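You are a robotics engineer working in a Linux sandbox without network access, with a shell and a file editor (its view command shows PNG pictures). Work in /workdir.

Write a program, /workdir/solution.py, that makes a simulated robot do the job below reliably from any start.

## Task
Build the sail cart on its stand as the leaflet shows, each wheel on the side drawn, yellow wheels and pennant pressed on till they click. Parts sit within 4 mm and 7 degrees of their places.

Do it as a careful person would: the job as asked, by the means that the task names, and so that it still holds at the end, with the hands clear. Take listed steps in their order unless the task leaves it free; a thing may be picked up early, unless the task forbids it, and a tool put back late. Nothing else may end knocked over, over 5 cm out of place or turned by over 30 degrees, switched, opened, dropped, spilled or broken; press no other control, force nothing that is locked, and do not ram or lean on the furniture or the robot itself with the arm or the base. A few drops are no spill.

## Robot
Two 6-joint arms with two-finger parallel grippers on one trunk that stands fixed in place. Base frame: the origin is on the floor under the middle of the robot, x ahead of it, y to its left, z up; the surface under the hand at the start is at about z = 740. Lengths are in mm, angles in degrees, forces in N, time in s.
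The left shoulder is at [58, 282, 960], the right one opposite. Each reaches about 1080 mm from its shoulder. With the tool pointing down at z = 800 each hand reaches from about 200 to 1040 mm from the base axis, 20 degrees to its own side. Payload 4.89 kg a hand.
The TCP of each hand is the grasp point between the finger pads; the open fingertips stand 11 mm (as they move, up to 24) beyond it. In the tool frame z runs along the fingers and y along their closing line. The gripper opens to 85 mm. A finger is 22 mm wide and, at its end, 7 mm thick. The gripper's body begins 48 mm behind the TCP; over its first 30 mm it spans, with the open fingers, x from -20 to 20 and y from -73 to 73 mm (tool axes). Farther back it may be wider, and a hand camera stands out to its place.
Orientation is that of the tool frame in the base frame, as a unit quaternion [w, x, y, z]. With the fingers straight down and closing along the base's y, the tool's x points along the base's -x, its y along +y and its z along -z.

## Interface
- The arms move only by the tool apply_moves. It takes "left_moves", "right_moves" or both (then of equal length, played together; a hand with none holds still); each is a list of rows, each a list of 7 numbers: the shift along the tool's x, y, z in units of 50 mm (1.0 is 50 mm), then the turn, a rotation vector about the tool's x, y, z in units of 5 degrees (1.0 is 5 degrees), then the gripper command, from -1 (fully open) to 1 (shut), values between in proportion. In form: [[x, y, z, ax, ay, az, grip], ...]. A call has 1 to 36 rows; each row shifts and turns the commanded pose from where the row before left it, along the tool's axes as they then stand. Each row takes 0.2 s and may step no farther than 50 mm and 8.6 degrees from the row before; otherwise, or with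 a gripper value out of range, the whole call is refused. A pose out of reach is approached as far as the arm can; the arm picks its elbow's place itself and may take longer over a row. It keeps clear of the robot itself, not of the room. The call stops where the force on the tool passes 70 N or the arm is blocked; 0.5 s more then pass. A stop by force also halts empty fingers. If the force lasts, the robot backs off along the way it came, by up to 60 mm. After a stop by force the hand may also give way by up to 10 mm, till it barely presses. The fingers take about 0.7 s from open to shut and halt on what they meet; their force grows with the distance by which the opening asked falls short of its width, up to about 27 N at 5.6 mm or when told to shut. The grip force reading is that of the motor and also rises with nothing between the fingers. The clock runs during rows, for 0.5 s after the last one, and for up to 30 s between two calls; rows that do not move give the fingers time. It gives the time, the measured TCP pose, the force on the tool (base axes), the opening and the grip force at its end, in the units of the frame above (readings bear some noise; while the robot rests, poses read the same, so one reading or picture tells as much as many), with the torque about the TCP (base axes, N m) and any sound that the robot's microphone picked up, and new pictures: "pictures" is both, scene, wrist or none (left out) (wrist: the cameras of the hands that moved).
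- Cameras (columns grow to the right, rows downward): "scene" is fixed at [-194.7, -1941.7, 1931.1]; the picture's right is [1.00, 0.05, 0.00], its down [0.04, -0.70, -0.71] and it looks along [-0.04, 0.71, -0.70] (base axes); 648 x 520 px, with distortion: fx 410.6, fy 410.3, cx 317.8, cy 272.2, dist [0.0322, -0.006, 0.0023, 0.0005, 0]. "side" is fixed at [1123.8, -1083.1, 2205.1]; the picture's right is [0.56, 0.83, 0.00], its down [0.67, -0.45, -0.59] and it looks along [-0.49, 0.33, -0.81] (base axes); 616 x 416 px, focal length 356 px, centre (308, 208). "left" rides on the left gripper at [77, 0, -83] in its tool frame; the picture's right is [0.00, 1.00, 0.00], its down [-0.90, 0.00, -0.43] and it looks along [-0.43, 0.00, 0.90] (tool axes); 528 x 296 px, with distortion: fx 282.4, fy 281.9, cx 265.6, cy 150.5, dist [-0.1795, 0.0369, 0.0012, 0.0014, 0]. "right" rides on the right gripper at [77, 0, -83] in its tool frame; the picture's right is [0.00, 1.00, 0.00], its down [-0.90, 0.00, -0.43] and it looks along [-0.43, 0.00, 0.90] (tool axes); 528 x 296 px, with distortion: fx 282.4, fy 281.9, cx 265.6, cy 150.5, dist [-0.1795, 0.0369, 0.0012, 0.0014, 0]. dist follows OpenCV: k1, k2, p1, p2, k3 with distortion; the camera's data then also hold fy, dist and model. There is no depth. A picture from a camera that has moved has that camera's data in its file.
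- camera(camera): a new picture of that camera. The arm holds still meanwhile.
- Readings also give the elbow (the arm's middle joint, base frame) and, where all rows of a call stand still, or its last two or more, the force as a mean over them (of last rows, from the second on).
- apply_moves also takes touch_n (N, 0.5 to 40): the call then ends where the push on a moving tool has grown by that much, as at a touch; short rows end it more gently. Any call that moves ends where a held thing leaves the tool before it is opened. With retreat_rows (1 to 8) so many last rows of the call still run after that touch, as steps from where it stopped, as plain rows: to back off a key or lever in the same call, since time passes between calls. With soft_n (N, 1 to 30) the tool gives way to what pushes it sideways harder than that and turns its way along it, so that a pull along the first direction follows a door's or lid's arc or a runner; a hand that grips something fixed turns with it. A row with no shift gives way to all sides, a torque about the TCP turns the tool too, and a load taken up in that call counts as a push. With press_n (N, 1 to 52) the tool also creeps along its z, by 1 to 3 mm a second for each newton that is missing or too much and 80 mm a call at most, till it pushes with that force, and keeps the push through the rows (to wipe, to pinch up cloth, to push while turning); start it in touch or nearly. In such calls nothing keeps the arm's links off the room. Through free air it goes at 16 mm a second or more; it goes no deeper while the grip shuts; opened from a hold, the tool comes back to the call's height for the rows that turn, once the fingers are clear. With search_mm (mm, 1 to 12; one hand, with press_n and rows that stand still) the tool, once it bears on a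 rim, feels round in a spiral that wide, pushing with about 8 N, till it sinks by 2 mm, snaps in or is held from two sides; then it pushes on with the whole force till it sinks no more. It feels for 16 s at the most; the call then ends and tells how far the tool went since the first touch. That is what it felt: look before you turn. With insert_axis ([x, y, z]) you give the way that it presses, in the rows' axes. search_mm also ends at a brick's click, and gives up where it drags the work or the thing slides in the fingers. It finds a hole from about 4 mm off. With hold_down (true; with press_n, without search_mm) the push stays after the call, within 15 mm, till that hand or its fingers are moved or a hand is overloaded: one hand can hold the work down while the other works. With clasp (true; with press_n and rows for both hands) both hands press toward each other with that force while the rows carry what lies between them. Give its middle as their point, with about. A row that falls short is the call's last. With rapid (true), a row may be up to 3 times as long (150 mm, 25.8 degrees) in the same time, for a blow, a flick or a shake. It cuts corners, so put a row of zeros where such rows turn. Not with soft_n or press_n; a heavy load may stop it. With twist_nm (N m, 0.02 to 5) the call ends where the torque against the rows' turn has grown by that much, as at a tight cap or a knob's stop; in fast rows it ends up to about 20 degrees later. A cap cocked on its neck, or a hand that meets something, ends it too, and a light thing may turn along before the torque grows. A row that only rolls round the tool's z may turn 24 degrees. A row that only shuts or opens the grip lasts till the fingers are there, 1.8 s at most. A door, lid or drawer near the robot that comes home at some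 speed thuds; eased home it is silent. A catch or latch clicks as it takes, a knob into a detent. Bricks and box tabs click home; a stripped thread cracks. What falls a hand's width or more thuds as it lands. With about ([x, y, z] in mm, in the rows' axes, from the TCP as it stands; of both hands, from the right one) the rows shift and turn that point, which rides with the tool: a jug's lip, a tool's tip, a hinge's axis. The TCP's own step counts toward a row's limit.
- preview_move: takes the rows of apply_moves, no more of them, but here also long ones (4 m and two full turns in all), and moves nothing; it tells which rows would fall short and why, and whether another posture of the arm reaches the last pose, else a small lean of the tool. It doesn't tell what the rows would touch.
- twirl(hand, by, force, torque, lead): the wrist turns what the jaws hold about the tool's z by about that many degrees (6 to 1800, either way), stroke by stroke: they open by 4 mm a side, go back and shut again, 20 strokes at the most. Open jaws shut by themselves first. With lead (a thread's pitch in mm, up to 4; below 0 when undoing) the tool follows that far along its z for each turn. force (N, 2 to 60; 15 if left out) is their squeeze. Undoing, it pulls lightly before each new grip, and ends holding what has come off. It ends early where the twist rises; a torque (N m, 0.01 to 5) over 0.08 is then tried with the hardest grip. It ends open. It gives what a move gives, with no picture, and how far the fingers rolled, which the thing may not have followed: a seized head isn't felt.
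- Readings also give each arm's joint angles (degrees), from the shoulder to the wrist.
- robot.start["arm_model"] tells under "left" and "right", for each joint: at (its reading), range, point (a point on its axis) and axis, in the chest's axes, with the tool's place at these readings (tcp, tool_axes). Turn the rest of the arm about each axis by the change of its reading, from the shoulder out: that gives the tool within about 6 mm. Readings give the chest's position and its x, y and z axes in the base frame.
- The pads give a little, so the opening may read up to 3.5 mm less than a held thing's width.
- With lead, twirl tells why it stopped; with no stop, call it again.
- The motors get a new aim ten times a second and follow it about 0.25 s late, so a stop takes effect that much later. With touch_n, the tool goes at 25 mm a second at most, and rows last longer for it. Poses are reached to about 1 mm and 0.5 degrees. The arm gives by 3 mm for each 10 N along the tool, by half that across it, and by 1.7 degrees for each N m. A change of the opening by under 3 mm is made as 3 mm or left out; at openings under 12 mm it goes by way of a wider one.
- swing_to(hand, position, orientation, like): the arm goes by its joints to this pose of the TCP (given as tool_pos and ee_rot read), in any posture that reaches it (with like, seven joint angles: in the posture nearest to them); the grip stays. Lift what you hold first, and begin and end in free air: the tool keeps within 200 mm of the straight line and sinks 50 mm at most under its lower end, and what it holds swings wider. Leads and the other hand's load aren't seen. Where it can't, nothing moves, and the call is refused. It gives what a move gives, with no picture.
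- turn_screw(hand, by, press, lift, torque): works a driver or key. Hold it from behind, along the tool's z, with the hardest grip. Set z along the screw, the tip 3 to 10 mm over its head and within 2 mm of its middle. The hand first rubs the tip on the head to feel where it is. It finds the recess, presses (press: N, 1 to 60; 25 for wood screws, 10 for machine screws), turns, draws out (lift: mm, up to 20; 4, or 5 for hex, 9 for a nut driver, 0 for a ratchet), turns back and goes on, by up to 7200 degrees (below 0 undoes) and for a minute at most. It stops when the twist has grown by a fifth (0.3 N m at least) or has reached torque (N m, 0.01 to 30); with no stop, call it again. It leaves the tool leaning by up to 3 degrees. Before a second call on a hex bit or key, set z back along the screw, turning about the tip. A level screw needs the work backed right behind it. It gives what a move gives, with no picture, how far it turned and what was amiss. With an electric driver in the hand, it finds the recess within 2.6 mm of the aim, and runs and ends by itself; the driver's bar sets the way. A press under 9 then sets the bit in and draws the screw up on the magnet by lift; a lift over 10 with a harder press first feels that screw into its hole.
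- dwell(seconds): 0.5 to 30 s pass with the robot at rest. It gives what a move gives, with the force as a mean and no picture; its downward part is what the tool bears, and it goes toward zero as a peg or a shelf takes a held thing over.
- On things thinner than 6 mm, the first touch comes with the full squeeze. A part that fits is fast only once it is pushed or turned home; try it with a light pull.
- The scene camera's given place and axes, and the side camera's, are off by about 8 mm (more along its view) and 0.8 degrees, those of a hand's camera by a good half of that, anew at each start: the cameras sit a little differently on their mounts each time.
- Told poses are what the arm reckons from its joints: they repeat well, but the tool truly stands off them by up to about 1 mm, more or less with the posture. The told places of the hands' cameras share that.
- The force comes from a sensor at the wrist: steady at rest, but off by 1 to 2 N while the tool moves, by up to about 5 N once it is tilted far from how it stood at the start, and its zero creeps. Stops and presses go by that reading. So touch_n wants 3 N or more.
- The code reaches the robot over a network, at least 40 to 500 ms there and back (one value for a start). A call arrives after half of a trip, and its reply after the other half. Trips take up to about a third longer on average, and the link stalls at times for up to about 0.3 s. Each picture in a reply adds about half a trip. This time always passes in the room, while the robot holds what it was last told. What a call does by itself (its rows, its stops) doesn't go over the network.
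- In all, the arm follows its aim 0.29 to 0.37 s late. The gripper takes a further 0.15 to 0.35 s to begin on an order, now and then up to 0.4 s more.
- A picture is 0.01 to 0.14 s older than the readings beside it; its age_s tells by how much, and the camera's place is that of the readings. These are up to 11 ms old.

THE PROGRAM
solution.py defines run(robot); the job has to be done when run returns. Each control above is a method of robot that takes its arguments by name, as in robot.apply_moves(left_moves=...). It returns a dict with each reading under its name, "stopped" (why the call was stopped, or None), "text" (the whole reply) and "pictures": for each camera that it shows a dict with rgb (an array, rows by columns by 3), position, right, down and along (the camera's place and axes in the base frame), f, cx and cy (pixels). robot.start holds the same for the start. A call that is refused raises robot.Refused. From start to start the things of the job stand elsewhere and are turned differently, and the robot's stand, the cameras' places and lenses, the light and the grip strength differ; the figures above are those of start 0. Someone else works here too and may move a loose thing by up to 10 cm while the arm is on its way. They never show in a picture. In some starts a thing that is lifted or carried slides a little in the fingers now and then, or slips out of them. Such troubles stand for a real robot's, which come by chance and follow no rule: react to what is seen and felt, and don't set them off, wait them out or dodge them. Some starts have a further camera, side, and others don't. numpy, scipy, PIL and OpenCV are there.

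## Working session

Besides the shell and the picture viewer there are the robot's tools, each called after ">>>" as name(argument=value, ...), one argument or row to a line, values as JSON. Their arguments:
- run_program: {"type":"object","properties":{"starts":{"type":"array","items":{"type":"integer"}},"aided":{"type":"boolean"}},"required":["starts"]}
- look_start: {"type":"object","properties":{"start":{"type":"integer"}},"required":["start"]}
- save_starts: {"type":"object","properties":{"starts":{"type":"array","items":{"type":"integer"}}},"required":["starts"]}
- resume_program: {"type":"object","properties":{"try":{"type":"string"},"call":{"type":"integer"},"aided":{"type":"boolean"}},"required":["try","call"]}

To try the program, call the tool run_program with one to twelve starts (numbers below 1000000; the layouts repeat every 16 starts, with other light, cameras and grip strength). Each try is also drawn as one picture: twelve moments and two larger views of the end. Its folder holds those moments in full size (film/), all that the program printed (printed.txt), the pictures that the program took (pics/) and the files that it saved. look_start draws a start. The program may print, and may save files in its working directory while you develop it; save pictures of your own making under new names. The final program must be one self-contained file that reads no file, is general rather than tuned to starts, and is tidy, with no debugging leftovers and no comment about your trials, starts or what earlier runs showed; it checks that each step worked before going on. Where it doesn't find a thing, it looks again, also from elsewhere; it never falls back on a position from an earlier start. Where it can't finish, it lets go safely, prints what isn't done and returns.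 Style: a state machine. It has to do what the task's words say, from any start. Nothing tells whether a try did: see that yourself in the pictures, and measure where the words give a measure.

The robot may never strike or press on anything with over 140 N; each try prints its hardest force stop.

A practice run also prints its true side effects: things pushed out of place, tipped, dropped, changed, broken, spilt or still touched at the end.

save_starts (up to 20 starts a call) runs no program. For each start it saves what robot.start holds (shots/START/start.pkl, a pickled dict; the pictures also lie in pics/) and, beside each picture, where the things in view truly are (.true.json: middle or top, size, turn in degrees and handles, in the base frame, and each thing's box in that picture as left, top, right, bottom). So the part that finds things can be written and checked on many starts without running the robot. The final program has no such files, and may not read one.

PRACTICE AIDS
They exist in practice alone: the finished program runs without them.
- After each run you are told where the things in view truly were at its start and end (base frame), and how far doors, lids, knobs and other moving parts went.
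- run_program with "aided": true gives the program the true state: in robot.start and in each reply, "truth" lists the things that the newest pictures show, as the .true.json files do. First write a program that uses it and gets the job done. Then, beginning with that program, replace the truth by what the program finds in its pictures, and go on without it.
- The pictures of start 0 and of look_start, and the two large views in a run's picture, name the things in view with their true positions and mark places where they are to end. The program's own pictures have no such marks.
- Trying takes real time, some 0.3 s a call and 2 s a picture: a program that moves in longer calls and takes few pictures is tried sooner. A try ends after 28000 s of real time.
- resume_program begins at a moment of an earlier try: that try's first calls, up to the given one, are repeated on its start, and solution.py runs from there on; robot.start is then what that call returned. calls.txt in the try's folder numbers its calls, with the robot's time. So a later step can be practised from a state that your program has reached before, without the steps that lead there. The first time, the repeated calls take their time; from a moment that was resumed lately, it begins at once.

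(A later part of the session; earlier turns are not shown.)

```bash
cd /workdir && cat src/7_rig.py
```

```text
# ---------------------------------------------------------------- moving and looking

class Rig(Planner):
    """The robot in its world: plays paths, works the fingers, takes pictures and keeps track of the parts."""

    def __init__(self, robot):
        super().__init__(robot.start)
        self.robot, self.heard = robot, ''

    def call(self, paths, **options):
        """One call of apply_moves that takes the hands through these poses; gives the reply."""
        reply = self.robot.apply_moves(**{hand.name + '_moves': hand.rows(poses) for hand, poses in paths.items()}, **options)
        for hand in self.hands:
            hand.read(reply)
            if hand in paths:
                hand.aim = hand.pose if reply['stopped'] or 'press_n' in options else paths[hand][-1]
        self.heard += str(reply.get('heard'))
        for hand in self.hands:
            part, why = self.held(hand), reply['stopped'] or ''
            if part and (hand.opening < 0.3 * part.grasp.width or 'left the tool' in why and hand.name + ' hand' in why):
                part.lose()
                raise Trouble(f'the {part.kind.name} left the fingers')
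        return reply

    def can_follow(self, hand, path):
        """Asks the robot whether the arm can keep to a path."""
        rows = path and hand.rows(path[::-1][::len(path) // 36 + 1][::-1])
        return not rows or 'short by' not in self.robot.preview_move(**{hand.name + '_moves': rows})['text']

    def play(self, hand, poses):
        """Moves the hand through poses in free air; half of what it ends off by is made up for in the next move."""
        poses = [*poses, poses[-1]] if len(poses) else []
        for i in range(0, len(poses), 36):
            stopped = self.call({hand: poses[i:i + 36]})['stopped']
            if stopped:
                raise Trouble(stopped)
        off = norm((hand.pose - hand.aim)[:3, 3])
        hand.aim = hand.pose if off > 3 else line(hand.aim, hand.pose, 2)[0]
        if off > 8:
            raise Trouble(f'the {hand.name} hand fell short')

    def slide(self, hand, goal, stride=15.):
        """Moves the hand straight to the goal."""
        self.play(hand, leg(hand, hand.aim, goal, stride))

    def reach(self, hand, goal):
        """Takes the hand to the goal through free air; tells whether there was a way."""
        path = self.route(hand, goal)
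        path = self.route(hand, goal, 1.5) if path is None else path
        if path is not None:
            hand.refuge = None
            self.play(hand, path)
        return path is not None

    def go_home(self, hand):
        """Takes the hand to its resting place, or as far towards it as it can get."""
        for _ in range(3):
            if norm(hand.aim[:3, 3] - hand.home[:3, 3]) < 5 or self.reach(hand, hand.home):
                return
            shifts = [40 * Z - 60 * X, 80 * Z, 80 * SIDE[hand.name] * Y, -40 * hand.aim[:3, 2], -40 * X, 25 * Z]
            if not any(self.reach(hand, moved(hand.aim, shift)) for shift in shifts):
                return

    def travel(self, hand, goal):
        """Takes the hand to the goal; if there is no way, the hands draw back first."""
        other = self.other(hand)
        if not self.reach(hand, goal):
            self.go_home(hand)
            if not self.held(other):
                self.go_home(other)
            if not self.reach(hand, goal):
                raise Trouble(f'no free way for the {hand.name} hand')

    def fingers(self, hand, opening):
        order = float(np.clip(1 - 2 * opening / 85, -1, 1))
        if order != hand.order:
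            hand.order = order
            self.call({hand: [hand.aim]})

    def ready(self, hand, opening):
        """Sets an empty hand's opening where the fingers have room for it."""
        other = self.other(hand)
        for width in np.linspace(np.clip(hand.opening, 0, 85), opening, 4)[1:]:
            if clearance(gripper(round(width)), hand.pose[None], [*self.obstacles(), (other.shape, other.pose)])[0] < 2:
                self.go_home(hand)
        self.fingers(hand, opening)

    def snap(self, hand, data=None):
        data = data or self.robot.camera(camera=hand.name)['pictures'][hand.name]
        return Picture(data, hand.camera, [(h.shape, h.pose) for h in self.hands])

    def look(self, hand, points, subjects, wish, distances=(160, 200, 260)):
        """A picture of the points from the best place that the hand can get to; None if there is none."""
        path = self.way_to_view(hand, points, subjects, wish, distances)
        if path is not None:
            hand.refuge = None
            self.play(hand, path)
            return self.snap(hand)

    def find_cart(self, pictures):
        """The chassis' pose from pictures of cameras not yet calibrated; None if it isn't in them."""
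        best, found = 0.6, None
        for picture in pictures:
            for pixel, area, _ in sorted(blobs(picture, 'wood', 0), key=lambda blob: -blob[1])[:3]:
                place = picture.on_level(pixel, DECK_Z - 10)
                if area * (norm(place - picture.eye) / picture.f) ** 2 > 2500:
                    windows = [Window(picture, CART, place, 60, [])]
                    for T in candidates(CART, windows, place, attitudes(CART, [Z]), BOARD_Z, 3):
                        merit, T = refine(CART, [picture], windows, T, (15, 15, 3, 1, 1, 10), [])
                        if merit > best:
                            best, found = merit, pose((*T[:2, 3], DECK_Z), turn(Z, rotvec(T[:3, :3])[2]))
        return found

    def calibrate(self, hand):
        """Views the chassis from all sides, and fits its pose, the camera's mount and its colour cast."""
        def variety(views):
            alike = [np.einsum('nij,ij->n', views[:, :3, :3], picture.view[:3, :3]) for picture in pictures]
            return np.max(alike, 0) + np.abs(views[:, 2, 2] + 0.7) if pictures else 6 * views[:, 2, 2]

        self.go_home(self.other(hand))
        pictures, T = [], self.cart.stand
        while len(pictures) < 5:
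            picture = self.look(hand, apply(T, CHASSIS.cloud[::90]), [self.cart], variety, (190, 230))
            T = T if pictures or picture is None else self.find_cart([picture])
            if picture is None or T is None:
                raise Trouble('the chassis cannot be viewed')
            pictures.append(picture)
            cart = Unknown(pose((*T[:2, 3], DECK_Z), T[:3, :3]), (8, 8, 0.6, 0.15, 0.15, 2))
            share = fit(pictures, [(CHASSIS_ON_STAND, cart)], (), (14, 10, 6, 4, 2.5, 1.5, 1.5), True)[0]
            T = cart.value
        if share < 0.6:
            raise Trouble('the camera could not be calibrated')
        board = apply(T, np.mgrid[-200:200:12, -130:130:12, -48:-47].reshape(3, -1).T)
        colours = [p.rgb[tuple(p.project(board[p.shows(board, self.things(), 8)]).astype(int).T[::-1])] for p in pictures]
        hand.camera.gain = hand.camera.gain * BOARD_RGB / np.median(np.vstack(colours), 0)
        return T

    def agree_on_cart(self, poses):
        """Sets the cart midway between where the two arms reckon it, and notes how far off each is."""
        middle = line(*poses, 2)[0]
        self.cart = Cart(pose((*middle[:2, 3], DECK_Z), turn(Z, rotvec(middle[:3, :3])[2])))
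        for hand, T in zip(self.hands, poses):
            shift = self.cart.pose[:3, 3] - T[:3, 3]
            hand.camera.offset, hand.pose, hand.aim = hand.camera.offset + shift, moved(hand.pose, shift), moved(hand.aim, shift)

    def nearer_hand(self, place):
        return min(self.hands, key=lambda hand: norm(place - shoulder(hand.name)))

    def overviews(self, spots, slant=-Z):
        """Wide pictures of the table round spots in the stand's frame, each by the nearer hand."""
        pictures = []
        for spot in spots:
            points = apply(self.cart.stand, np.mgrid[-200:201:100, -60:61:60, -48:-47].reshape(3, -1).T + (*spot, 0))
            hand = self.nearer_hand(points.mean(0))
            self.go_home(self.other(hand))
            self.ready(hand, 85)
            pictures.append(self.look(hand, points, [self.cart, *self.parts], lambda views: angle(views[:, :3, 2], slant) / 15, (290,)))
        return [picture for picture in pictures if picture]

    def best_pictures(self, kind, place, pictures, bodies):
        """Up to three of the pictures that show a place well and from different sides."""
        points = place + box(*[(-1, 1)] * 3) * min(kind.shape.radius / 2, 20) * (1, 1, 0.3)
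        shares = {picture: picture.shows(points, bodies).mean() for picture in pictures}
        chosen, pictures = [], [picture for picture in pictures if shares[picture] > 0.4]
        while pictures and len(chosen) < 3:
            wish = novelty(place, chosen)
            chosen.append(min(pictures, key=lambda picture: wish(picture.view[None])[0] - 3 * shares[picture]))
            pictures.remove(chosen[-1])
        return chosen

    def sightings(self, kind, pictures):
        """Places on the table where the pictures show a kind's colour that nothing known explains, the likeliest first."""
        usual = sum(solid.volume for solid in kind.shape.solids if solid.colour == kind.colour) ** (2 / 3) * 1.5
        usual, places, things = {SAIL: 3000, BEAD: 130}.get(kind, usual), [], self.things()
        leaflet = self.cart.stand @ pose(40 * self.surveyed * Y)
        for picture in pictures:
            explained = picture.cover(things, lambda solid, _: solid.colour in (kind.colour, 'wood', 'timber', 'brown', None))
            for pixel, area, length in blobs(picture, kind.colour, cv2.dilate(explained, np.ones((5, 5)))):
                place = picture.on_level(pixel, BOARD_Z + 8)
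                scale, slant = norm(place - picture.eye) / picture.f, picture.ray(pixel) @ picture.view[:3, 2]
                size = area * scale ** 2 * slant ** 3 / usual
                near = gaps(place, [(TABLE, self.cart.stand)], 30) < 22 and gaps(place + 25 * Z, [(LEAFLET, leaflet)]) > 0
                if near and 0.15 < size < 4 and length * scale * slant ** 2 < 2.2 * kind.shape.radius:
                    places.append((place, 1 / (1 + np.log(size) ** 2)))
        groups = []
        while places:
            close = [[(q, w) for q, w in places if norm(p - q) < 5 + kind.shape.radius / 2] for p, _ in places]
            members, weights = zip(*max(close, key=lambda group: sum(w for _, w in group)))
            middle = np.average(members, 0, weights)
            chances = sum(picture.shows(middle[None], things)[0] for picture in pictures)
            groups.append((sum(weights) / (chances + 1), middle))
            places = [(p, w) for p, w in places if not any(p is q for q in members)]
        return [middle for _, middle in sorted(groups, key=lambda group: -group[0])]

    def identify(self, pictures):
        """Finds the missing parts in the pictures, as far as they show."""
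        for kind, home in HOMES.items():
            part, T = next(part for part in self.parts if part.kind is kind), self.cart.stand @ home
            chosen = self.best_pictures(kind, apply(T, kind.centre), pictures, self.things()) if part.place is None else []
            if chosen:
                windows = [Window(picture, kind, apply(T, kind.centre), 10, self.things()) for picture in chosen]
                merit, T = refine(kind, chosen, windows, T, (3, 3, 1, 2, 2, 6), self.things())
                if merit > 0.6:
                    part.put(T)
        for kind in SAIL, AXLE, WHEEL, SEAT, NOSE, MAST, PENNANT, BEAD:
            missing = [part for part in self.parts if part.kind is kind and part.place is None]
            for part, T in zip(missing, self.finds(kind, pictures, 0.6)):
                part.put(T)

    def finds(self, kind, pictures, least):
        """Yields poses of at least this merit at which the pictures show a part of this kind that isn't known yet."""
        for place in self.sightings(kind, pictures)[:8]:
            chosen = self.best_pictures(kind, place, pictures, self.things())
            if chosen:
                merit, T = recognise(kind, chosen, place, self.things(), self.floors(place))
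                if merit > least and (least < 0.5 or clearance(kind.shape, T[None], self.things())[0] > -3):
                    yield T

    def view_part(self, hand, part, pictures, axis=None):
        """A close picture of a part from a side that the pictures leave in doubt, in a list; empty if there is none."""
        distances = np.array([160, 200, 260]) + max(part.kind.shape.radius - 45, 0) * 2
        picture = self.look(hand, part.points, [part], novelty(part.centre, pictures, axis), distances)
        return [picture] if picture else []

    def spread_of(self, part):
        """How far a part may be from where it is thought to be, and the axes in which that is told."""
        if part.carrier in self.hands:
            return (4, 0.5, 4, 1, 10, 1), part.carrier.pose[:3, :3]
        if part.carrier is self.cart:
            return (2, 2, 3, 2, 2, 3), part.pose[:3, :3]
        resting = angle(part.kind.rests, part.pose[2, :3]).min() < 3 or part.kind.is_round and abs(part.pose[2, 2]) < 0.05
        return ((4, 4, 0.6, 0.5, 0.5, 8) if resting else (4, 4, 3, 5, 5, 8)), np.eye(3)

    def sight(self, part, pictures):
        """Corrects a part's pose from the pictures, unless they don't show it there; tells whether they do."""
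        kind, bodies, (spread, axes) = part.kind, self.things(part), self.spread_of(part)
        merit, T = relocate(kind, pictures, part.pose, spread, bodies, axes)
        shaded = kind is BEAD and part.carrier is not None
        if merit < 0.66 and not shaded and not part.done:
            rival, other = recognise(kind, pictures, part.centre, bodies, [] if part.carrier else self.floors(part.centre))
            merit, T = (rival, other) if rival > merit + 0.08 else (merit, T)
        seen = merit > (0.45 if shaded else 0.55)
        if seen:
            part.put(alike(kind, T if part.carrier else self.grounded(kind, T), part.pose), part.carrier)
        return seen

    def still_there(self, part, picture):
        """Whether a new picture leaves it possible that the part is where it was."""
        bodies = self.things(part)
        windows = [Window(picture, part.kind, part.centre, 15, bodies)] * (part.kind is not BEAD)
        return (picture.shows(part.points, bodies).mean() < 0.3
                or refine(part.kind, [picture], windows, part.pose, (0.5,) * 6, bodies)[0] > 0.42)

    def measure_cart(self, pictures):
        cart = Unknown(self.cart.pose, (4, 1, 0.6, 1.5, 1.5, 1.5))
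        if fit(pictures, [(CHASSIS, cart)], self.things(self.cart), (12, 8, 5, 3, 2, 1.5))[0] > 0.4:
            self.cart.pose = cart.value

    def measure(self, pictures, part):
        """Corrects the poses of the chassis and of a fitted part, or a held one and what it goes on; tells whether it shows."""
        base = part.base if part.carrier in self.hands else None
        self.measure_cart(pictures)
        if part.kind is PENNANT:
            mast, sail = self.parts[-3:-1]
            self.sight(sail, pictures)
            mast.put(sail.pose @ inv(sail.goal) @ mast.goal, self.cart)
        elif base or part.kind is SAIL:
            self.sight(part.base, pictures)
        if not self.sight(part, pictures):
            return False
        parts, unknowns = [part] + [base] * bool(base), [Unknown(self.cart.pose, (1, 1, 0.6, 0.5, 0.5, 0.5))]
        for each in parts:
            spread, axes = self.spread_of(each)
            unknowns.append(Unknown(each.pose, np.minimum(spread, 0.5 if each.done else 10), pose(each.centre, axes)))
        shapes = [CHASSIS] + [each.kind.shape for each in parts]
        fit(pictures, list(zip(shapes, unknowns)), self.things(self.cart, *parts), (3, 2, 1.5, 1.5))
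        self.cart.pose = unknowns[0].value
        for each, unknown in zip(parts, unknowns[1:]):
            each.put(unknown.value, each.carrier)
        return True

    def feel(self, hand, goal, force, stride):
        """Moves the hand straight to the goal till it meets this force; tells whether it did."""
        count = int(np.clip(norm(goal[:3, 3] - hand.aim[:3, 3]) / stride, 1, 34))
        return bool(self.call({hand: [*line(hand.aim, goal, count), goal]}, touch_n=force)['stopped'])

    def settle(self, hand, goal, way):
        """Brings the hand onto the goal to a fraction of a millimetre across the way, by short steps along it."""
        for gap in 3.6, 2.4, 1.2, 0, 1.2, 0, 1.2, 0:
            self.slide(hand, moved(goal, -gap * way))
            if not gap and norm(np.cross(way, (goal - hand.pose)[:3, 3])) < 0.25:
                break
```

```bash
cd /workdir && cat src/8_job.py
```

```text
# ---------------------------------------------------------------- the state machine

PATIENCE = 90
PUSHED, CLICKING, ON_AXLE = (AXLE, BEAD, WHEEL, PENNANT), (WHEEL, PENNANT), (BEAD, WHEEL)
BOARD_SPOTS = (110, -90), (110, 90), (340, 90), (340, -90), (-150, -90), (-150, 90), (-390, 90), (-390, -90)
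TABLE_SPOTS = (0, -160), (350, -160), (560, -90), (560, 120), (420, 260), (-420, 260), (-560, 120), (-560, -90), (-350, -160)


def lane(part):
    """The space, in the cart's frame, that has to be free of loose things for a part to be fitted."""
    x = part.goal[0, 3]
    spans = {AXLE: [(44, -168, -25)], BEAD: [(26, 25, 90), (20, -95, -25)], WHEEL: [(44, 25, 92), (20, -95, -25)]}
    return [Shape([Solid(box((x - w, x + w), (near, far), (-48, 60)))]) for w, near, far in spans.get(part.kind, [])]


class Job(Rig):
    """Each state is a method that does its step, checks it, and gives the next state."""

    def __init__(self, robot):
        super().__init__(robot)
        self.part = self.choice = self.passing = self.worker = None
        self.pictures, self.park_it, self.sought, self.centrings = [], False, [], 0

    def run(self):
        """Steps through the states; after a failed step it recovers, and where it makes no headway it gives up."""
        state, steps, left = self.survey, 0, len(self.parts)
        while state:
            try:
                state = state()
            except Exception as trouble:
                print(f'{state.__name__}: {trouble}')
                state = {self.give_up: self.finish, self.finish: None}.get(state, self.recover)
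            steps, left = steps + 1 if len(self.to_do()) == left else 0, len(self.to_do())
            if steps == PATIENCE and state:
                state = self.give_up
        if left:
            print('Not done:', ', '.join(part.kind.name for part in self.to_do()))

    # ---- helpers

    def to_do(self):
        return [part for part in self.parts if not part.done]

    def lanes(self, parts):
        return [(shape, self.cart.pose) for part in parts for shape in lane(part)]

    def way_in(self):
        return inward(self.part, self.target(self.part))

    def seat_tool(self, short):
        """The tool pose that puts the held part so far short of its target."""
        part = self.part
        return moved(alike(part.kind, self.target(part), part.pose) @ inv(part.place), -self.way_in() * short)

    def shortfall(self):
        return self.misfit(self.part)[0]

    def is_in(self, part):
        """Whether a part is on its way in or home, rather than lying loose."""
        short, beside, turned = self.misfit(part)
        depth = abs(part.kind.travel) - 2 if part.kind in PUSHED else 3
        return -4 < short < depth and (beside < 9 if part.kind is BEAD else beside < 3 and turned < 6)

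    def examine(self, part):
        """Takes two close pictures of a loose part; tells whether they show it."""
        hand = self.nearer_hand(part.centre)
        self.go_home(self.other(hand))
        self.ready(hand, 85)
        self.worker, self.pictures = hand, self.view_part(hand, part, [])
        self.pictures += self.view_part(hand, part, self.pictures)
        return bool(self.pictures) and self.sight(part, self.pictures)

    def leads(self, part):
        """Yields poses at which a missing part may lie, looking farther and farther afield."""
        rounds = [(BOARD_SPOTS, -Z), (TABLE_SPOTS, -Z), (BOARD_SPOTS, Y - Z), (BOARD_SPOTS, -Y - Z)]
        if part.last_seen is not None:
            spot = apply(inv(self.cart.stand), part.last_seen)[:2]
            rounds = [(spot + [(0, -60), (0, 60)], -Z), (spot + [(-90, 0), (90, 0)], 0.5 * X - Z), *rounds]
        if part.kind in HOMES and part.last_seen is None:
            yield self.cart.stand @ HOMES[part.kind]
        tried = []
        for spots, slant in rounds:
            pictures = self.overviews(spots, slant)
            for least in 0.6, 0.3:
                for T in self.finds(part.kind, pictures, least):
                    if all(norm(apply(T, part.kind.centre) - place) > 15 for place in tried):
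                        tried.append(apply(T, part.kind.centre))
                        yield T

    def grip(self, hand, grasp):
        """Shuts the fingers, and opens them again unless they hold something of the grasp's width."""
        self.fingers(hand, 0)
        if not max(grasp.width - 4, 0.8) < hand.opening < grasp.width + 3:
            self.fingers(hand, spread(grasp.width, 3))
            raise Trouble(f'the {self.part.kind.name} is not between the fingers')

    def let_go(self, hand, carrier):
        """Opens the fingers, leaves the part to the other hand, the cart or the room, and draws the hand back."""
        part = self.held(hand)
        part.put(part.pose, carrier)
        hand.refuge = backed(hand.aim, STANDOFF)
        self.fingers(hand, spread(hand.opening + 0.5, 4))
        self.slide(hand, hand.refuge, 8)

    def put_away(self, hand):
        """Sets the held part down on free board."""
        part = self.held(hand)
        tool = self.parking(part, self.lanes(self.to_do()))
        if tool is None:
            raise Trouble(f'no place to set the {part.kind.name} down')
        self.travel(hand, moved(tool, 15 * Z))
        self.feel(hand, moved(tool, -4 * Z), 4, 2)
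        self.slide(hand, hand.pose)
        self.let_go(hand, None)

    def lay_on(self, choices, way, run_up):
        """Sets a hand's shut fingertips just behind a part, by the first choice that it can get to; gives the hand, if any."""
        for _, hand, _, tool in choices[:6]:
            self.ready(hand, 0)
            if self.reach(hand, moved(tool, -run_up * way)):
                hand.refuge = hand.aim
                self.slide(hand, moved(tool, -2 * way), 4)
                return hand

    def get_behind(self, hands, part, beside=None):
        """Makes one of the hands ready to push a part the rest of its way in; gives that hand."""
        way, middle = inward(part, self.target(part)), part.pose[:3, 3] + 5 * Z * (part.kind is BEAD)
        hand = self.lay_on(self.presses(hands, part, middle, way, max(self.misfit(part)[0], 0), 14, beside), way, 14)
        if not hand:
            raise Trouble(f'no room to push the {part.kind.name}')
        return hand

    def back_up(self, hand, axle, depth):
        """Pushes an axle home with the fingertips and leaves them behind it, clear of the other hand that comes so much nearer."""
        way, other, short = inward(axle, self.target(axle)), self.other(hand), max(self.misfit(axle)[0], 0)
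        self.get_behind([hand], axle, [(other.shape, moved(other.pose, -way * d)) for d in (0, depth)])
        self.feel(hand, moved(hand.aim, way * (short + 1.8)), 5, 1.3)
        axle.put(moved(axle.pose, way * short), self.cart)

    def taker_tool(self):
        """The tool pose for taking the held part over that leaves the most room between the hands; None if there is too little."""
        part, shifts = self.part, np.mgrid[-1.5:1.6:0.5, 0:1, -1.5:1.6:0.5].reshape(3, -1).T
        tools = part.pose @ self.passing.tool @ pose(shifts)
        room = gap_between(part.grasp.width, self.passing.taker.grasp.width, inv(part.carrier.pose) @ tools, 0)
        best = (np.minimum(room, 1.5) - 0.3 * norm(shifts)).argmax()
        return tools[best] if room[best] > 0.4 else None

    def press_home(self, hand):
        """Pushes in small steps till the part clicks; behind a wheel the other hand pushes back."""
        part, way, helper = self.part, self.way_in(), self.other(hand)
        pushes = {hand: way, helper: -way} if part.kind is WHEEL else {hand: way}
        for _ in range(14):
            if 'snap' in self.heard or abs(hand.force @ way) > 36:
                break
            paths = {each: [moved(each.aim, push * step) for step in (1.1, 2.2, 2.2)] for each, push in pushes.items()}
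            if self.call(paths)['stopped']:
                break
        part.clicked = 'snap' in self.heard
        self.call({each: [moved(each.pose, -0.5 * push)] * 2 for each, push in pushes.items()})

    # ---- states

    def survey(self):
        """Finds the chassis, calibrates both hand cameras on it, and looks the board over for the parts."""
        for hand in self.hands:
            hand.camera = Camera() if self.setbacks else hand.camera
        T = self.cart and self.cart.stand
        if T is None:
            T = self.find_cart([self.snap(hand, self.robot.start['pictures'][hand.name]) for hand in self.hands])
        for x, y in (450, 250), (550, 350), (380, 300):
            if T is None:
                for hand in self.hands:
                    self.slide(hand, pose((x, y * SIDE[hand.name], 1100), DOWN), 40)
                T = self.find_cart([self.snap(hand) for hand in self.hands])
        if T is None:
            raise Trouble('the chassis cannot be found')
        self.cart = Cart(T)
        self.agree_on_cart([self.calibrate(hand) for hand in self.hands])
        self.identify(self.overviews(BOARD_SPOTS))
        self.surveyed, self.setbacks = True, 0
        return self.choose

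    def choose(self):
        """Takes up the next part of the leaflet; but first one that is missing, or a loose one that lies in its way."""
        if not self.to_do():
            return self.finish
        self.part, self.park_it = self.to_do()[0], False
        if self.part.carrier is self.cart:
            return self.check
        if self.part.kind is SEAT and abs(self.cart.creep) > 1.5 and self.centrings < 3:
            return self.centre
        missing = [part for part in self.to_do() if part.place is None and (part is self.part or part not in self.sought)]
        if missing:
            self.part = missing[0]
            return self.search
        lanes = self.lanes([self.part])
        blockers = [part for part in self.loose() if gaps(apply(part.pose, part.kind.shape.cloud), lanes).min() < 2]
        twin = next((part for part in blockers if part.kind is self.part.kind), self.part)
        if self.part not in blockers:
            self.part.place, twin.place = twin.place, self.part.place
        blockers = [part for part in blockers if part is not self.part and (part is not twin or self.part in blockers)]
        if blockers:
            self.part, self.park_it = blockers[0], True
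        return self.inspect

    def search(self):
        """Looks for a missing part, and takes a close look at whatever may be it."""
        part = self.part
        for T in self.leads(part):
            part.put(T)
            if self.examine(part):
                return self.choose
            part.lose()
        self.sought.append(part)
        return self.give_up if self.sought.count(part) > 1 else self.choose

    def inspect(self):
        """Looks at the part from close by."""
        part = self.part
        if not self.examine(part):
            part.lose()
            return self.choose
        if part is self.to_do()[0] and self.is_in(part):
            part.put(part.pose, self.cart)
            return self.check
        return self.plan

    def plan(self):
        """Finds a way to take the part and fit it; failing that, to lay it or its neighbour elsewhere first."""
        part = self.part
        self.leeway = np.clip(apply(inv(self.cart.stand), part.points)[:, 1].max() + 20 - LEAFLET.low[1], 0, 60)
        self.choice = None if self.park_it else self.plan_pick(part)
        if not self.choice:
            self.choice, self.park_it = cheapest(self.picks(part)), True
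        if self.choice:
            return self.pick
        for other in sorted(self.loose(), key=lambda other: norm(other.centre - part.centre))[1:4]:
            if self.picks(other) and self.picks(part, other):
                self.part = other
                return self.inspect
        return self.nudge

    def nudge(self):
        """Pushes a part that the fingers cannot get round into the open."""
        part = self.part
        for hand in self.hands:
            self.go_home(hand)
        for way, length, choices in islice(self.nudges(part), 8):
            hand = self.lay_on(choices, way, 4)
            if hand:
                self.feel(hand, moved(hand.aim, way * (length + 2)), 6, 2.5)
                part.put(moved(part.pose, (hand.pose - hand.refuge)[:3, 3] - 4 * way))
                self.slide(hand, hand.refuge)
                return self.choose
        raise Trouble(f'no way to take the {part.kind.name}')

    def pick(self):
        """Goes to the part, takes a last look, grips it and lifts it."""
        part, (_, hand, grasp, tool) = self.part, self.choice
        self.go_home(self.other(hand))
        self.ready(hand, grasp.opening)
        self.travel(hand, backed(tool, STANDOFF))
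        hand.refuge, grip, picture = hand.aim, inv(part.pose) @ tool, self.snap(hand)
        if not (self.still_there(part, picture) and self.sight(part, [picture, *self.pictures])):
            return self.inspect
        if norm((part.pose @ grip - tool)[:3, 3]) > 4:
            return self.inspect
        tool = part.pose @ grip
        self.slide(hand, backed(tool, 12))
        if self.feel(hand, tool, 8, 3) and norm((hand.pose - tool)[:3, 3]) > 2:
            raise Trouble(f'the fingers met something on the way to the {part.kind.name}')
        self.grip(hand, grasp)
        part.grasp, hand.refuge = grasp, moved(hand.aim, Z * (38 if part.kind in (MAST, SAIL) else 20))
        part.put(part.pose, hand)
        self.slide(hand, hand.refuge, 8)
        return self.set_down if self.park_it else self.carry

    def set_down(self):
        """Lays the held part on free board, to be taken anew later."""
        self.put_away(self.part.carrier)
        return self.choose

    def carry(self):
        """Brings the held part to its place, or to where the other hand can take it over."""
        part, hand = self.part, self.part.carrier
        self.go_home(self.other(hand))
        found = self.plan_carry(part)
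        if not found:
            self.setbacks += 1
            return self.set_down
        choice, self.passing = found
        if self.passing:
            self.travel(hand, self.passing.place @ inv(part.place))
            return self.hand_over
        self.travel(hand, moved(choice.tool, -self.way_in() * (abs(part.kind.travel) + HOVER)))
        return self.align

    def hand_over(self):
        """Measures the part in the hand, and has the other hand take it."""
        part, giver, taker = self.part, self.part.carrier, self.other(self.part.carrier)
        self.ready(taker, 85)
        pictures = [self.snap(giver)]
        pictures += self.view_part(taker, part, pictures)
        if not self.sight(part, pictures):
            raise Trouble(f'the {part.kind.name} is not seen in the hand')
        grasp, tool = self.passing.taker.grasp, self.taker_tool()
        self.ready(taker, spread(grasp.width, 5))
        if tool is None or not self.reach(taker, backed(tool, STANDOFF)):
            raise Trouble('the hands have no room for the hand-over')
        taker.refuge = taker.aim
        tool = self.taker_tool() if self.sight(part, [self.snap(taker), self.snap(giver), *pictures[1:]]) else None
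        if tool is None:
            raise Trouble(f'the {part.kind.name} has shifted in the hand')
        self.slide(taker, backed(tool, 14))
        if self.feel(taker, tool, 5, 2.5):
            raise Trouble('the hands met in the hand-over')
        self.grip(taker, grasp)
        part.grasp, taker.refuge = grasp, None
        self.let_go(giver, taker)
        return self.carry

    def align(self):
        """Measures the held part and its place with both hands' cameras."""
        part, hand, helper = self.part, self.part.carrier, self.other(self.part.carrier)
        way, length = self.way_in(), abs(part.kind.travel)
        joint = apply(self.target(part), part.kind.mouth) - way * length
        points = joint + np.vstack([ring(9, -1, 8), ring(7, -HOVER, 8), ring(2, 0, 4)]) @ turn_onto(Z, way).T
        self.ready(helper, 85)
        pictures = [self.snap(hand)]
        telling = pictures * bool(pictures[0].shows(points[-4:], [(part.kind.shape, part.pose)]).all())
        for _ in range(2):
            picture = self.look(helper, points, [], novelty(joint, telling + pictures[1:], way))
            pictures += [picture] * bool(picture)
        if len(pictures) < 2 or not self.measure(pictures, part):
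            raise Trouble(f'the {part.kind.name} is not seen in the hand')
        change = untwist(inv(hand.pose) @ self.seat_tool(length + HOVER))
        return self.insert if norm(change[:3]) < 5 and norm(change[3:]) < (8 if part.kind is BEAD else 4) else self.carry

    def insert(self):
        """Puts the part in, feeling for what stops it; the other hand keeps an axle from backing out."""
        part, hand, helper = self.part, self.part.carrier, self.other(self.part.carrier)
        length = abs(part.kind.travel)
        if part.kind in ON_AXLE:
            self.back_up(helper, part.base, self.shortfall() + 2)
        else:
            self.go_home(helper)
        way, hand.refuge, self.heard = self.way_in(), self.seat_tool(length + HOVER), ''
        self.slide(hand, hand.refuge, 5)
        self.settle(hand, self.seat_tool(length + 1.5), way)
        self.feel(hand, moved(hand.aim, way * 7), 3.5, 1.1)
        if self.shortfall() > length - 2.5:
            self.call({hand: [hand.aim] * 3}, press_n=6, search_mm=2.5, insert_axis=(way @ hand.aim[:3, :3]).tolist())
        if self.shortfall() > length - 2.5:
            raise Trouble(f'the {part.kind.name} does not go in')
        ends = moved(hand.aim, np.outer(np.linspace(self.shortfall() + 0.3, 0, 12), way))
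        end = ends[(clearance(hand.shape, ends, self.obstacles(part)) > 0).argmax()]
        if norm((end - hand.aim)[:3, 3]) > 0.8:
            self.feel(hand, end, 6, 4 if length > 30 else 1.2)
        if self.shortfall() > max(length / 2, 7) + 2 * (part.kind is BEAD):
            raise Trouble(f'the {part.kind.name} sticks on its way in')
        if part.kind in CLICKING:
            self.press_home(hand)
        return self.release

    def release(self):
        """Leaves the part on the cart."""
        part, hand, helper = self.part, self.part.carrier, self.other(self.part.carrier)
        self.worker, short = hand, max(self.shortfall(), 0) * (part.kind in PUSHED)
        self.let_go(hand, self.cart)
        part.put(moved(self.target(part), -self.way_in() * short), self.cart)
        if part.kind in ON_AXLE:
            self.slide(helper, helper.refuge)
        return self.check

    def check(self):
        """Looks whether the part sits where it should."""
        part, hand = self.part, self.worker
        pictures = [self.snap(hand)]
        self.go_home(self.other(hand))
        for _ in range(2):
            pictures += self.view_part(hand, part, pictures)
            seen = self.measure(pictures, part)
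            home = seen and self.is_in(part) and self.shortfall() < 2.7
            if part.clicked or home and part.kind not in CLICKING:
                part.put(alike(part.kind, part.pose, self.target(part)) if home else self.target(part), self.cart)
                part.done, self.setbacks = True, 0
                return self.choose
        self.setbacks += 1
        if seen and self.is_in(part):
            return self.push
        part.put(part.pose) if seen else part.lose()
        return self.choose

    def push(self):
        """Pushes a part that isn't quite home the rest of the way with the fingertips."""
        part, way, depth = self.part, self.way_in(), max(self.shortfall(), 0)
        for hand in self.hands:
            self.go_home(hand)
        self.worker = hand = self.get_behind(self.hands, part)
        pushers, self.heard = [hand], ''
        if part.kind is WHEEL:
            pushers.append(self.other(hand))
            self.back_up(pushers[1], part.base, depth + 4)
        self.feel(hand, moved(hand.aim, way * (depth + 2)), 6, 1.3)
        if part.kind in CLICKING:
            self.press_home(hand)
        part.put(self.target(part), self.cart)
        for hand in pushers:
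            self.slide(hand, hand.refuge)
        return self.check

    def centre(self):
        """Pushes the chassis back to the middle of its stand, from which it creeps as the wheels are pressed on."""
        cart, self.centrings = self.cart, self.centrings + 1
        way, length = -np.sign(cart.creep) * cart.pose[:3, 0], abs(cart.creep)
        for hand in self.hands:
            self.go_home(hand)
        hand = self.lay_on(self.presses(self.hands, cart, apply(cart.pose, -6 * Z), way, length, 14), way, 14)
        if hand:
            self.feel(hand, moved(hand.aim, way * (length + 2)), 6, 1.3)
            cart.pose = moved(cart.pose, way * length)
            self.slide(hand, hand.refuge)
            picture = self.look(hand, apply(cart.pose, CHASSIS.cloud[::90]), [cart], lambda views: 6 * views[:, 2, 2])
            self.measure_cart([picture] if picture else [self.snap(hand)])
        return self.choose

    def recover(self):
        """Backs the hands off from what they were at, and goes on with the part that is held, or from the start of a step."""
        held = next((part for part in self.parts if part.carrier in self.hands), None)
        self.setbacks += self.part is None or self.part.place is not None
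        for hand in sorted(self.hands, key=lambda hand: bool(self.held(hand))):
            refuge, hand.refuge = hand.refuge, None
            if hand.order == 1 and hand.opening > 1 and not self.held(hand):
                self.fingers(hand, spread(hand.opening, 4))
            if refuge is not None:
                self.slide(hand, refuge, 8)
        if not self.surveyed:
            return self.survey
        if held:
            self.part = held
            return self.set_down if self.park_it or self.setbacks % 3 == 0 else self.carry
        return self.choose

    def give_up(self):
        """Lays down what the hands hold."""
        for hand in self.hands:
            if self.held(hand):
                self.go_home(self.other(hand))
                self.put_away(hand)
        return self.finish

    def finish(self):
        """Takes the hands clear."""
        for hand in self.hands if self.cart else ():
            self.go_home(hand)


def run(robot):
    Job(robot).run()
```

```bash
cd /workdir && cat src/hooks.py && cat dv.py && cat pv.py && cat t15.py && cat sm.sh lg.sh && ls runs/015* | head -40
```

```text
# ---------------------------------------------------------------- development hooks
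import pickle, time, traceback
np.set_printoptions(precision=2, suppress=True, linewidth=220)
LOG = open('log.txt', 'w')
T0 = time.time()
STATE = {'n': 0, 'calls': 0, 't': 0}


def log(*a):
    __import__('builtins').print(f"[{STATE['calls']} t{STATE['t']:.0f} w{time.time() - T0:.0f}]", *a, file=LOG, flush=True)


def show(T):
    return 'None' if T is None else f'{T[:3, 3].round(1)} z{T[:3, 2].round(2)} x{T[:3, 0].round(2)}'


def dump_world(self):
    return dict(cart=None if self.cart is None else (self.cart.pose, self.cart.stand), surveyed=self.surveyed,
                parts=[(p.place, None if p.carrier is None else getattr(p.carrier, 'name', 'cart'), p.last_seen, p.goal) for p in self.parts],
                hands=[(h.pose, h.aim, h.opening, h.order, h.camera.mount.change.copy(), h.camera.gain, h.camera.offset) for h in self.hands])


_snap, _call = Rig.snap, Rig.call


def snap(self, hand, data=None):
    if data is None:
        data = self.robot.camera(camera=hand.name)['pictures'][hand.name]
        STATE['calls'] += 1
    p = _snap(self, hand, data)
    p.n = STATE['n']
    data = dict(data)
    data['rgb'] = cv2.imencode('.png', data['rgb'])[1]
    pickle.dump(dict(data=data, hand=hand.name, world=dump_world(self), call=STATE['calls']), open(f'p{p.n:03d}.pkl', 'wb'))
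    log('pic', p.n, hand.name)
    STATE['n'] += 1
    return p


def call(self, paths, **options):
    goal = {h: p[-1] for h, p in paths.items()}
    apply_moves, box = self.robot.apply_moves, {}
    STATE['calls'] += 1
    try:
        box['r'] = _call(self, paths, **options)
        return box['r']
    finally:
        r = box.get('r', {})
        STATE['t'] = r.get('t', STATE['t'])
        for h in paths:
            log('  mv', h.name[0], len(paths[h]), options or '', h.pose[:3, 3], 'err', h.pose[:3, 3] - goal[h][:3, 3],
                round(float(norm(rotvec(h.pose[:3, :3].T @ goal[h][:3, :3]))), 1), 'F', h.force, 'op', h.opening)
        extra = [l for l in r.get('text', '').split('\n') if l and not l.startswith(('left_', 'right_', 'chest', 't:')) and 'joints allow' not in l]
        if extra:
            log('  TEXT', ' | '.join(extra))


Rig.snap, Rig.call = snap, call


def traced(owner, name, brief=lambda r: ''):
    f = owner[name] if isinstance(owner, dict) else getattr(owner, name)

    def g(*a, **k):
        t = time.time()
        r = f(*a, **k)
        log(name, *[getattr(getattr(x, 'kind', x), 'name', '') for x in a if hasattr(getattr(x, 'kind', x), 'name')], brief(r), f'({time.time() - t:.1f}s)')
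        return r
    if isinstance(owner, dict):
        owner[name] = g
    else:
        setattr(owner, name, g)


traced(globals(), 'recognise', lambda r: f'{r[0]:.2f} {show(r[1])}')
traced(World, 'way_to_view', lambda r: None if r is None else len(r))
traced(globals(), 'relocate', lambda r: f'{r[0]:.2f} {show(r[1])}')


def desc(c):
    if c is None:
        return None
    return f'{c.hand.name[0]} {c.grasp.family} w{c.grasp.width} z{c.grasp.tool[:3, 2].round(1)} c{c.cost:.1f}' + ('' if c.tool is None else f' lean{lean(c.tool):.0f}')


traced(Planner, 'plan_pick', desc)
traced(Planner, 'presses', lambda r: [desc(c) for c in r[:2]])
traced(Planner, 'plan_carry', lambda r: r and (desc(r[0]), r[1] and desc(r[1].taker)))
_sight = Rig.sight


def sight(self, part, pictures):
    before = part.pose
    r = _sight(self, part, pictures)
    frame = part.carrier.pose if part.carrier in self.hands else np.eye(4)
    log('   moved', frame[:3, :3].T @ (apply(part.pose, part.kind.centre) - apply(before, part.kind.centre)), frame[:3, :3].T @ rotvec(part.pose[:3, :3] @ before[:3, :3].T),
        [p.n for p in pictures])
    return r


Rig.sight = sight
_can = Rig.can_follow


def can_follow(self, hand, path):
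    r = _can(self, hand, path)
    STATE['calls'] += bool(path) * PREVIEW_COUNTS
    if not r:
        log('  REFUSED', hand.name, joints_for(hand.name, path[-1]))
    return r


Rig.can_follow = can_follow
PREVIEW_COUNTS = 1
RESUME = None
STATES = list(vars(Job))[list(vars(Job)).index('survey'):]
STATES = [n for n in STATES if callable(getattr(Job, n))]
_measure = Rig.measure


def measure(self, pictures, part):
    r = _measure(self, pictures, part)
    t = self.target(part)
    log('measure', r, untwist(inv(t) @ alike(part.kind, part.pose, t)), 'cart', untwist(inv(self.cart.stand) @ self.cart.pose),
        *(['base', untwist(inv(self.cart.pose @ part.base.goal) @ alike(part.base.kind, part.base.pose, self.cart.pose @ part.base.goal))] if part.base else []))
    return r


Rig.measure = measure
_shortfall = Job.shortfall


def shortfall(self):
    r = _shortfall(self)
    if STATE.get('short') != round(r, 1):
        log('  short', round(r, 1))
    STATE['short'] = round(r, 1)
    return r


Job.shortfall = shortfall
traced(Rig, 'still_there', lambda r: r)
_mc = Rig.measure_cart
Rig.measure_cart = lambda self, p: (_mc(self, p), log('  creep', round(self.cart.creep, 1)))
traced(Planner, 'parking', show)
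traced(World, 'route', lambda r: None if r is None else len(r))


def staged(name):
    f = getattr(Job, name)

    def g(self):
        log('STATE', name, self.part and f'{self.part.kind.name}#{self.parts.index(self.part)}')
        robot, self.robot = self.robot, None
        keep = {}
        for k, v in vars(self).items():
            keep[k] = v
        import io
        buf = io.BytesIO()
        P = pickle.Pickler(buf)
        P.persistent_id = lambda o: ('kind', o.name) if isinstance(o, Kind) else ('shape', next((w for w in range(86) if gripper(w) is o), 0)) if isinstance(o, Shape) else \
            ('cls', o.__name__) if isinstance(o, type) and globals().get(o.__name__) is o and o.__module__ == Job.__module__ else None
        pics = keep.get('pictures')
        keep['pictures'] = []
        P.dump((name, keep))
        self.robot = robot
        open(f's{STATE["calls"]:04d}_{name}.pkl', 'wb').write(buf.getvalue())
        try:
            return f(self)
        except Trouble as t:
            log('TROUBLE', t)
            STATE['troubles'] = STATE.get('troubles', 0) + 1
            if self.setbacks >= globals().get('MAX_SETBACKS', 5):
                raise SystemExit
            raise
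        except Exception:
            log('BUG', traceback.format_exc())
            raise SystemExit
    g.__name__ = name
    setattr(Job, name, g)


for _n in STATES:
    staged(_n)


def unpack(blob):
    import io
    U = pickle.Unpickler(io.BytesIO(blob))
    kinds = {k.name: k for k in globals().values() if isinstance(k, Kind)}
    U.persistent_load = lambda i: kinds[i[1]] if i[0] == 'kind' else gripper(i[1]) if i[0] == 'shape' else globals()[i[1]]
    return U.load()


def run(robot):
    try:
        if RESUME:
            job = Job.__new__(Job)
            name, keep = unpack(RESUME[1])
            vars(job).update(keep)
            job.robot = robot
            STATE['calls'] = RESUME[0]
            job.survey = getattr(job, name)
            if 'experiment' in globals():
                return experiment(job)
        else:
            job = Job(robot)
        job.run()
    except (Exception, SystemExit):
        log(traceback.format_exc())
# offline helpers
from lib import *
import pickle,json,glob,time
np.set_printoptions(precision=2,suppress=True,linewidth=200)
def truth(s):
    th={}
    for f in glob.glob(f'shots/{s}/pics/*.true.json'):
        for t in json.load(open(f))['things']: th[(t['name'],tuple(t['centre']))]=t
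    return list(th.values())
def rd(r,h):
    q=r[h+'_ee_rot']; return pose(r[h+'_tool_pos'],Rotation.from_quat([*q[1:],q[0]]).as_matrix())
def draw(p,items,centre=None,half=60,size=400,gamma=0.8,flip=True):
    if centre is None: o=np.zeros(2); sc=size/CANVAS[0]; wh=(size,int(CANVAS[1]*sc))
    else: o=p.project(np.array(centre,float))-half; sc=size/(2*half); wh=(size,size)
    im=cv2.warpAffine(p.rgb,np.c_[np.eye(2),-o]*sc,wh,flags=cv2.INTER_CUBIC)
    im=np.ascontiguousarray((np.clip(im/255,0,1)**gamma*255).astype('uint8'))
    for sh,T in items:
        P=sh.visible(apply(inv(T),p.eye),max(2.,5/sc)/282)[0]; W=apply(T,P)
        if not len(W): continue
        W=W[p.shows(W,[i for i in items if i[1] is not T],-0.3)]
        for u in (p.project(W)-o)*sc:
            if abs(u).max()<5000: cv2.circle(im,(int(u[0]*16),int(u[1]*16)),14,(255,0,255),-1,cv2.LINE_AA,4)
    return np.ascontiguousarray(im[::-1,::-1]) if flip else im
def label(im,t):
    cv2.putText(im,t,(3,14),0,0.45,(0,0,0),3); cv2.putText(im,t,(3,14),0,0.45,(255,255,0),1); return im
def tile(ims,cols,out='v/a.png'):
    h=max(i.shape[0] for i in ims);w=max(i.shape[1] for i in ims)
    M=np.zeros((h*((len(ims)+cols-1)//cols),w*cols,3),'uint8')
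    for k,i in enumerate(ims): M[k//cols*h:k//cols*h+i.shape[0],k%cols*w:k%cols*w+i.shape[1]]=i
    cv2.imwrite(out,M[:,:,::-1])
class Still:
    def __init__(s,st): s.start=st
def restore(w,rig=None):
    if rig is None:
        rig=Rig(Still(pickle.load(open('shots/0/start.pkl','rb'))))
    if w['cart'] is not None: rig.cart=Cart(w['cart'][1]); rig.cart.pose=w['cart'][0]
    rig.surveyed=w['surveyed']
    for h,(T,aim,op,order,ch,gain,off) in zip(rig.hands,w['hands']):
        h.pose,h.aim,h.opening,h.order=T,aim,op,order; h.camera.mount.change=ch.copy(); h.camera.gain=gain; h.camera.offset=off
    for p,(place,car,last,goal) in zip(rig.parts,w['parts']):
        p.place,p.last_seen,p.goal=place,last,goal; p.carrier={None:None,'left':rig.left,'right':rig.right,'cart':rig.cart}[car]
    return rig
def loadpic(f,rig):
    d=pickle.load(open(f,'rb')); data=dict(d['data']); data['rgb']=cv2.imdecode(data['rgb'],1)
    h=rig.left if d['hand']=='left' else rig.right
    p=Picture(data,h.camera,[(gripper(round(np.clip(x[2],0,85))),x[0]) for x in d['world']['hands']]); p.world=d['world']; p.hand=d['hand']; p.name=f[-7:-4]; p.call=d['call']
    return p
def show(T):
    return 'None' if T is None else f'{T[:3, 3].round(1)} z{T[:3, 2].round(2)} x{T[:3, 0].round(2)}'
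SURVEYS={int(d.split('start')[1]):d for d in sorted(glob.glob('runs/00[78]_start*'))}
EXTRA={1:[('axle bead',(497,335,757)),('axle bead',(460,316,757))],14:[('mast pennant',(846,-249,756))]}
def truths(s): return [(t['name'],tuple(t['centre'])) for t in truth(s)]+EXTRA.get(s,[])
def survey(s):
    rig=restore(pickle.load(open(f'{SURVEYS[s]}/world.pkl','rb')))
    for p in rig.parts: p.place=None
    return rig,[loadpic(f,rig) for f in sorted(glob.glob(f'{SURVEYS[s]}/p*.pkl'))[12:]]
def world(s):
    rig=restore(pickle.load(open(f'{SURVEYS[s]}/world.pkl','rb')))
    for p,T in zip(rig.parts,pickle.load(open(f'v/w{s}.pkl','rb'))):
        p.place=T
        if T is None and p.kind is SAIL: p.place=rig.cart.stand@HOMES[SAIL]
        if p.place is not None: p.put(rig.grounded(p.kind,p.place))
    rig.surveyed=True
    for h in rig.hands: h.pose=h.aim=h.home
    return rig
def desc(c): return None if c is None else f'{c.hand.name[0]} {c.grasp.family} w{c.grasp.width} z{c.grasp.tool[:3,2].round(1)} c{c.cost:.1f}'+('' if c.tool is None else f' lean{lean(c.tool):.0f}')
def state(f):
    import io,lib
    U=pickle.Unpickler(io.BytesIO(open(f,'rb').read())); kinds={k.name:k for k in vars(lib).values() if isinstance(k,Kind)}
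    U.persistent_load=lambda i: kinds[i[1]] if i[0]=='kind' else gripper(i[1]) if i[0]=='shape' else getattr(lib,i[1])
    name,keep=U.load(); job=Job.__new__(Job); vars(job).update(keep); return job
Rig.can_follow=lambda s,h,p: True
# python3 pv.py RUN part-index pic... : zoomed pictures with the models as the program last had them (world of the NEXT picture if +)
from dv import *
import sys
d='runs/'+sys.argv[1]; k=int(sys.argv[2]); half=int(sys.argv[3]); ims=[]
for a in sys.argv[4:]:
    n,_,st=a.partition(':')
    w=pickle.load(open(f'{d}/p{int(st or n):03d}.pkl','rb'))['world']; rig=restore(w)
    p=loadpic(f'{d}/p{int(n):03d}.pkl',rig); part=rig.parts[k]
    c=part.centre if part.place is not None else part.last_seen
    items=[b for b in rig.things()]
    ims+= [label(draw(p,[],c,half,300),f'{n} {p.hand}'),draw(p,items+p.hands,c,half,300)]
tile(ims,4)
# Monte Carlo: which resting poses have no pick
from dv import *
import sys
s,idx,n,region=int(sys.argv[1]),int(sys.argv[2]),int(sys.argv[3]),sys.argv[4]
w=world(s); rng=np.random.default_rng(1)
for i,p in enumerate(w.parts):
    if i<idx: p.put(w.target(p),w.cart); p.done=True
    elif p.kind not in HOMES: p.lose()
p=w.parts[idx]; k=p.kind; res=[]; t=time.time()
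while len(res)<n:
    up=k.rests[rng.integers(len(k.rests))]; R=turn(Z,rng.uniform(0,360))@turn_onto(up,Z)
    if region=='cart': xy=rng.uniform((-130,-90),(130,90))
    else:
        xy=rng.uniform((-445,-195),(445,195))
        if abs(xy[0])<420 and abs(xy[1])<170: continue
    fl=-48 if abs(xy[0])<420 and abs(xy[1])<170 else -59
    h=((k.centre-k.shape.points)@R[2]).max()
    T=w.cart.stand@pose(np.r_[xy,fl+h+0.3]-R@k.centre,R)
    if clearance(k.shape,T[None],w.things(p)+[(BOARD,w.cart.stand)])[0]<0: continue
    p.put(T); w.leeway=np.clip(apply(inv(w.cart.stand), p.points)[:, 1].max() + 20 - LEAFLET.low[1], 0, 60)
    ok=bool(w.picks(p)); res.append(ok)
    if not ok:
        t1=time.time(); found=None; tried=0
        for way,length,ch in islice(w.nudges(p),8):
            for c in ch[:6]:
                tried+=1; c.hand.opening=0
                if w.route(c.hand,moved(c.tool,-4*way),1.5) is not None: found=(w.cart.stand[:3,:3].T@way).round(1),length,desc(c); break
            if found: break
        for h in w.hands: h.opening=85
        print('  none at',xy.round(),'z',(inv(w.cart.stand)@T)[:3,2].round(1),found,tried,'%.0fs'%(time.time()-t1),flush=True)
print(s,k.name,region,'pickable',np.mean(res),'%.1fs each'%((time.time()-t)/n))
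#!/bin/sh
# sh sm.sh RUN : one line per part attempt: states, troubles, sounds
awk '{n=substr($1,2)+0} /STATE/{s=$5; p=$NF; sub(/.*#/,"",p); if (s=="choose") printf "\n[%d]", n; else printf " %s", (p!=last? "#" p ":" : "") substr(s,1,4); if (s!="choose") last=p} /TROUBLE|BUG/{$1=$2=$3=$4=""; printf " <%d %s>", n, substr($0,5,60)} /TEXT/{ if ($0 ~ /heard/) {sub(/.*heard: /,""); printf " (%s)", substr($0,1,12)} else if ($0 ~ /short|blocked/) printf " (!%d)", n} END{print " w" $3}' runs/$1/log.txt
#!/bin/sh
# sh lg.sh RUN [from-call [to-call]] : brief log ; V=1 shows the moves too
f=runs/$1/log.txt
f=$f; awk -v a=${2:-0} -v b=${3:-99999} '{n=substr($1,2)+0; if ($0 !~ /^\[/ || (n>=a && n<=b)) print}' $f | if [ -z "$V" ]; then grep -v "  mv\|\] pic \|way_to_view [a-z]* [0-9]\|route [a-z]* [0-9]\|recognise"; else grep -v "way_to_view [a-z]* [0-9]\|route [a-z]* [0-9]"; fi | sed 's/ t[0-9]* w[0-9]*\]/]/; s/; the commanded pose now.*//' | tr -s ' ' | cut -c1-${W:-200}
runs/015_start16:
calls.txt
film
film.png
log.txt
p000.pkl
p001.pkl
p002.pkl
p003.pkl
p004.pkl
p005.pkl
p006.pkl
p007.pkl
p008.pkl
p009.pkl
p010.pkl
p011.pkl
p012.pkl
p013.pkl
p014.pkl
p015.pkl
p016.pkl
p017.pkl
p018.pkl
p019.pkl
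p020.pkl
p021.pkl
p022.pkl
p023.pkl
p024.pkl
p025.pkl
p026.pkl
p027.pkl
p028.pkl
p029.pkl
p030.pkl
p031.pkl
p032.pkl
p033.pkl
p034.pkl
```

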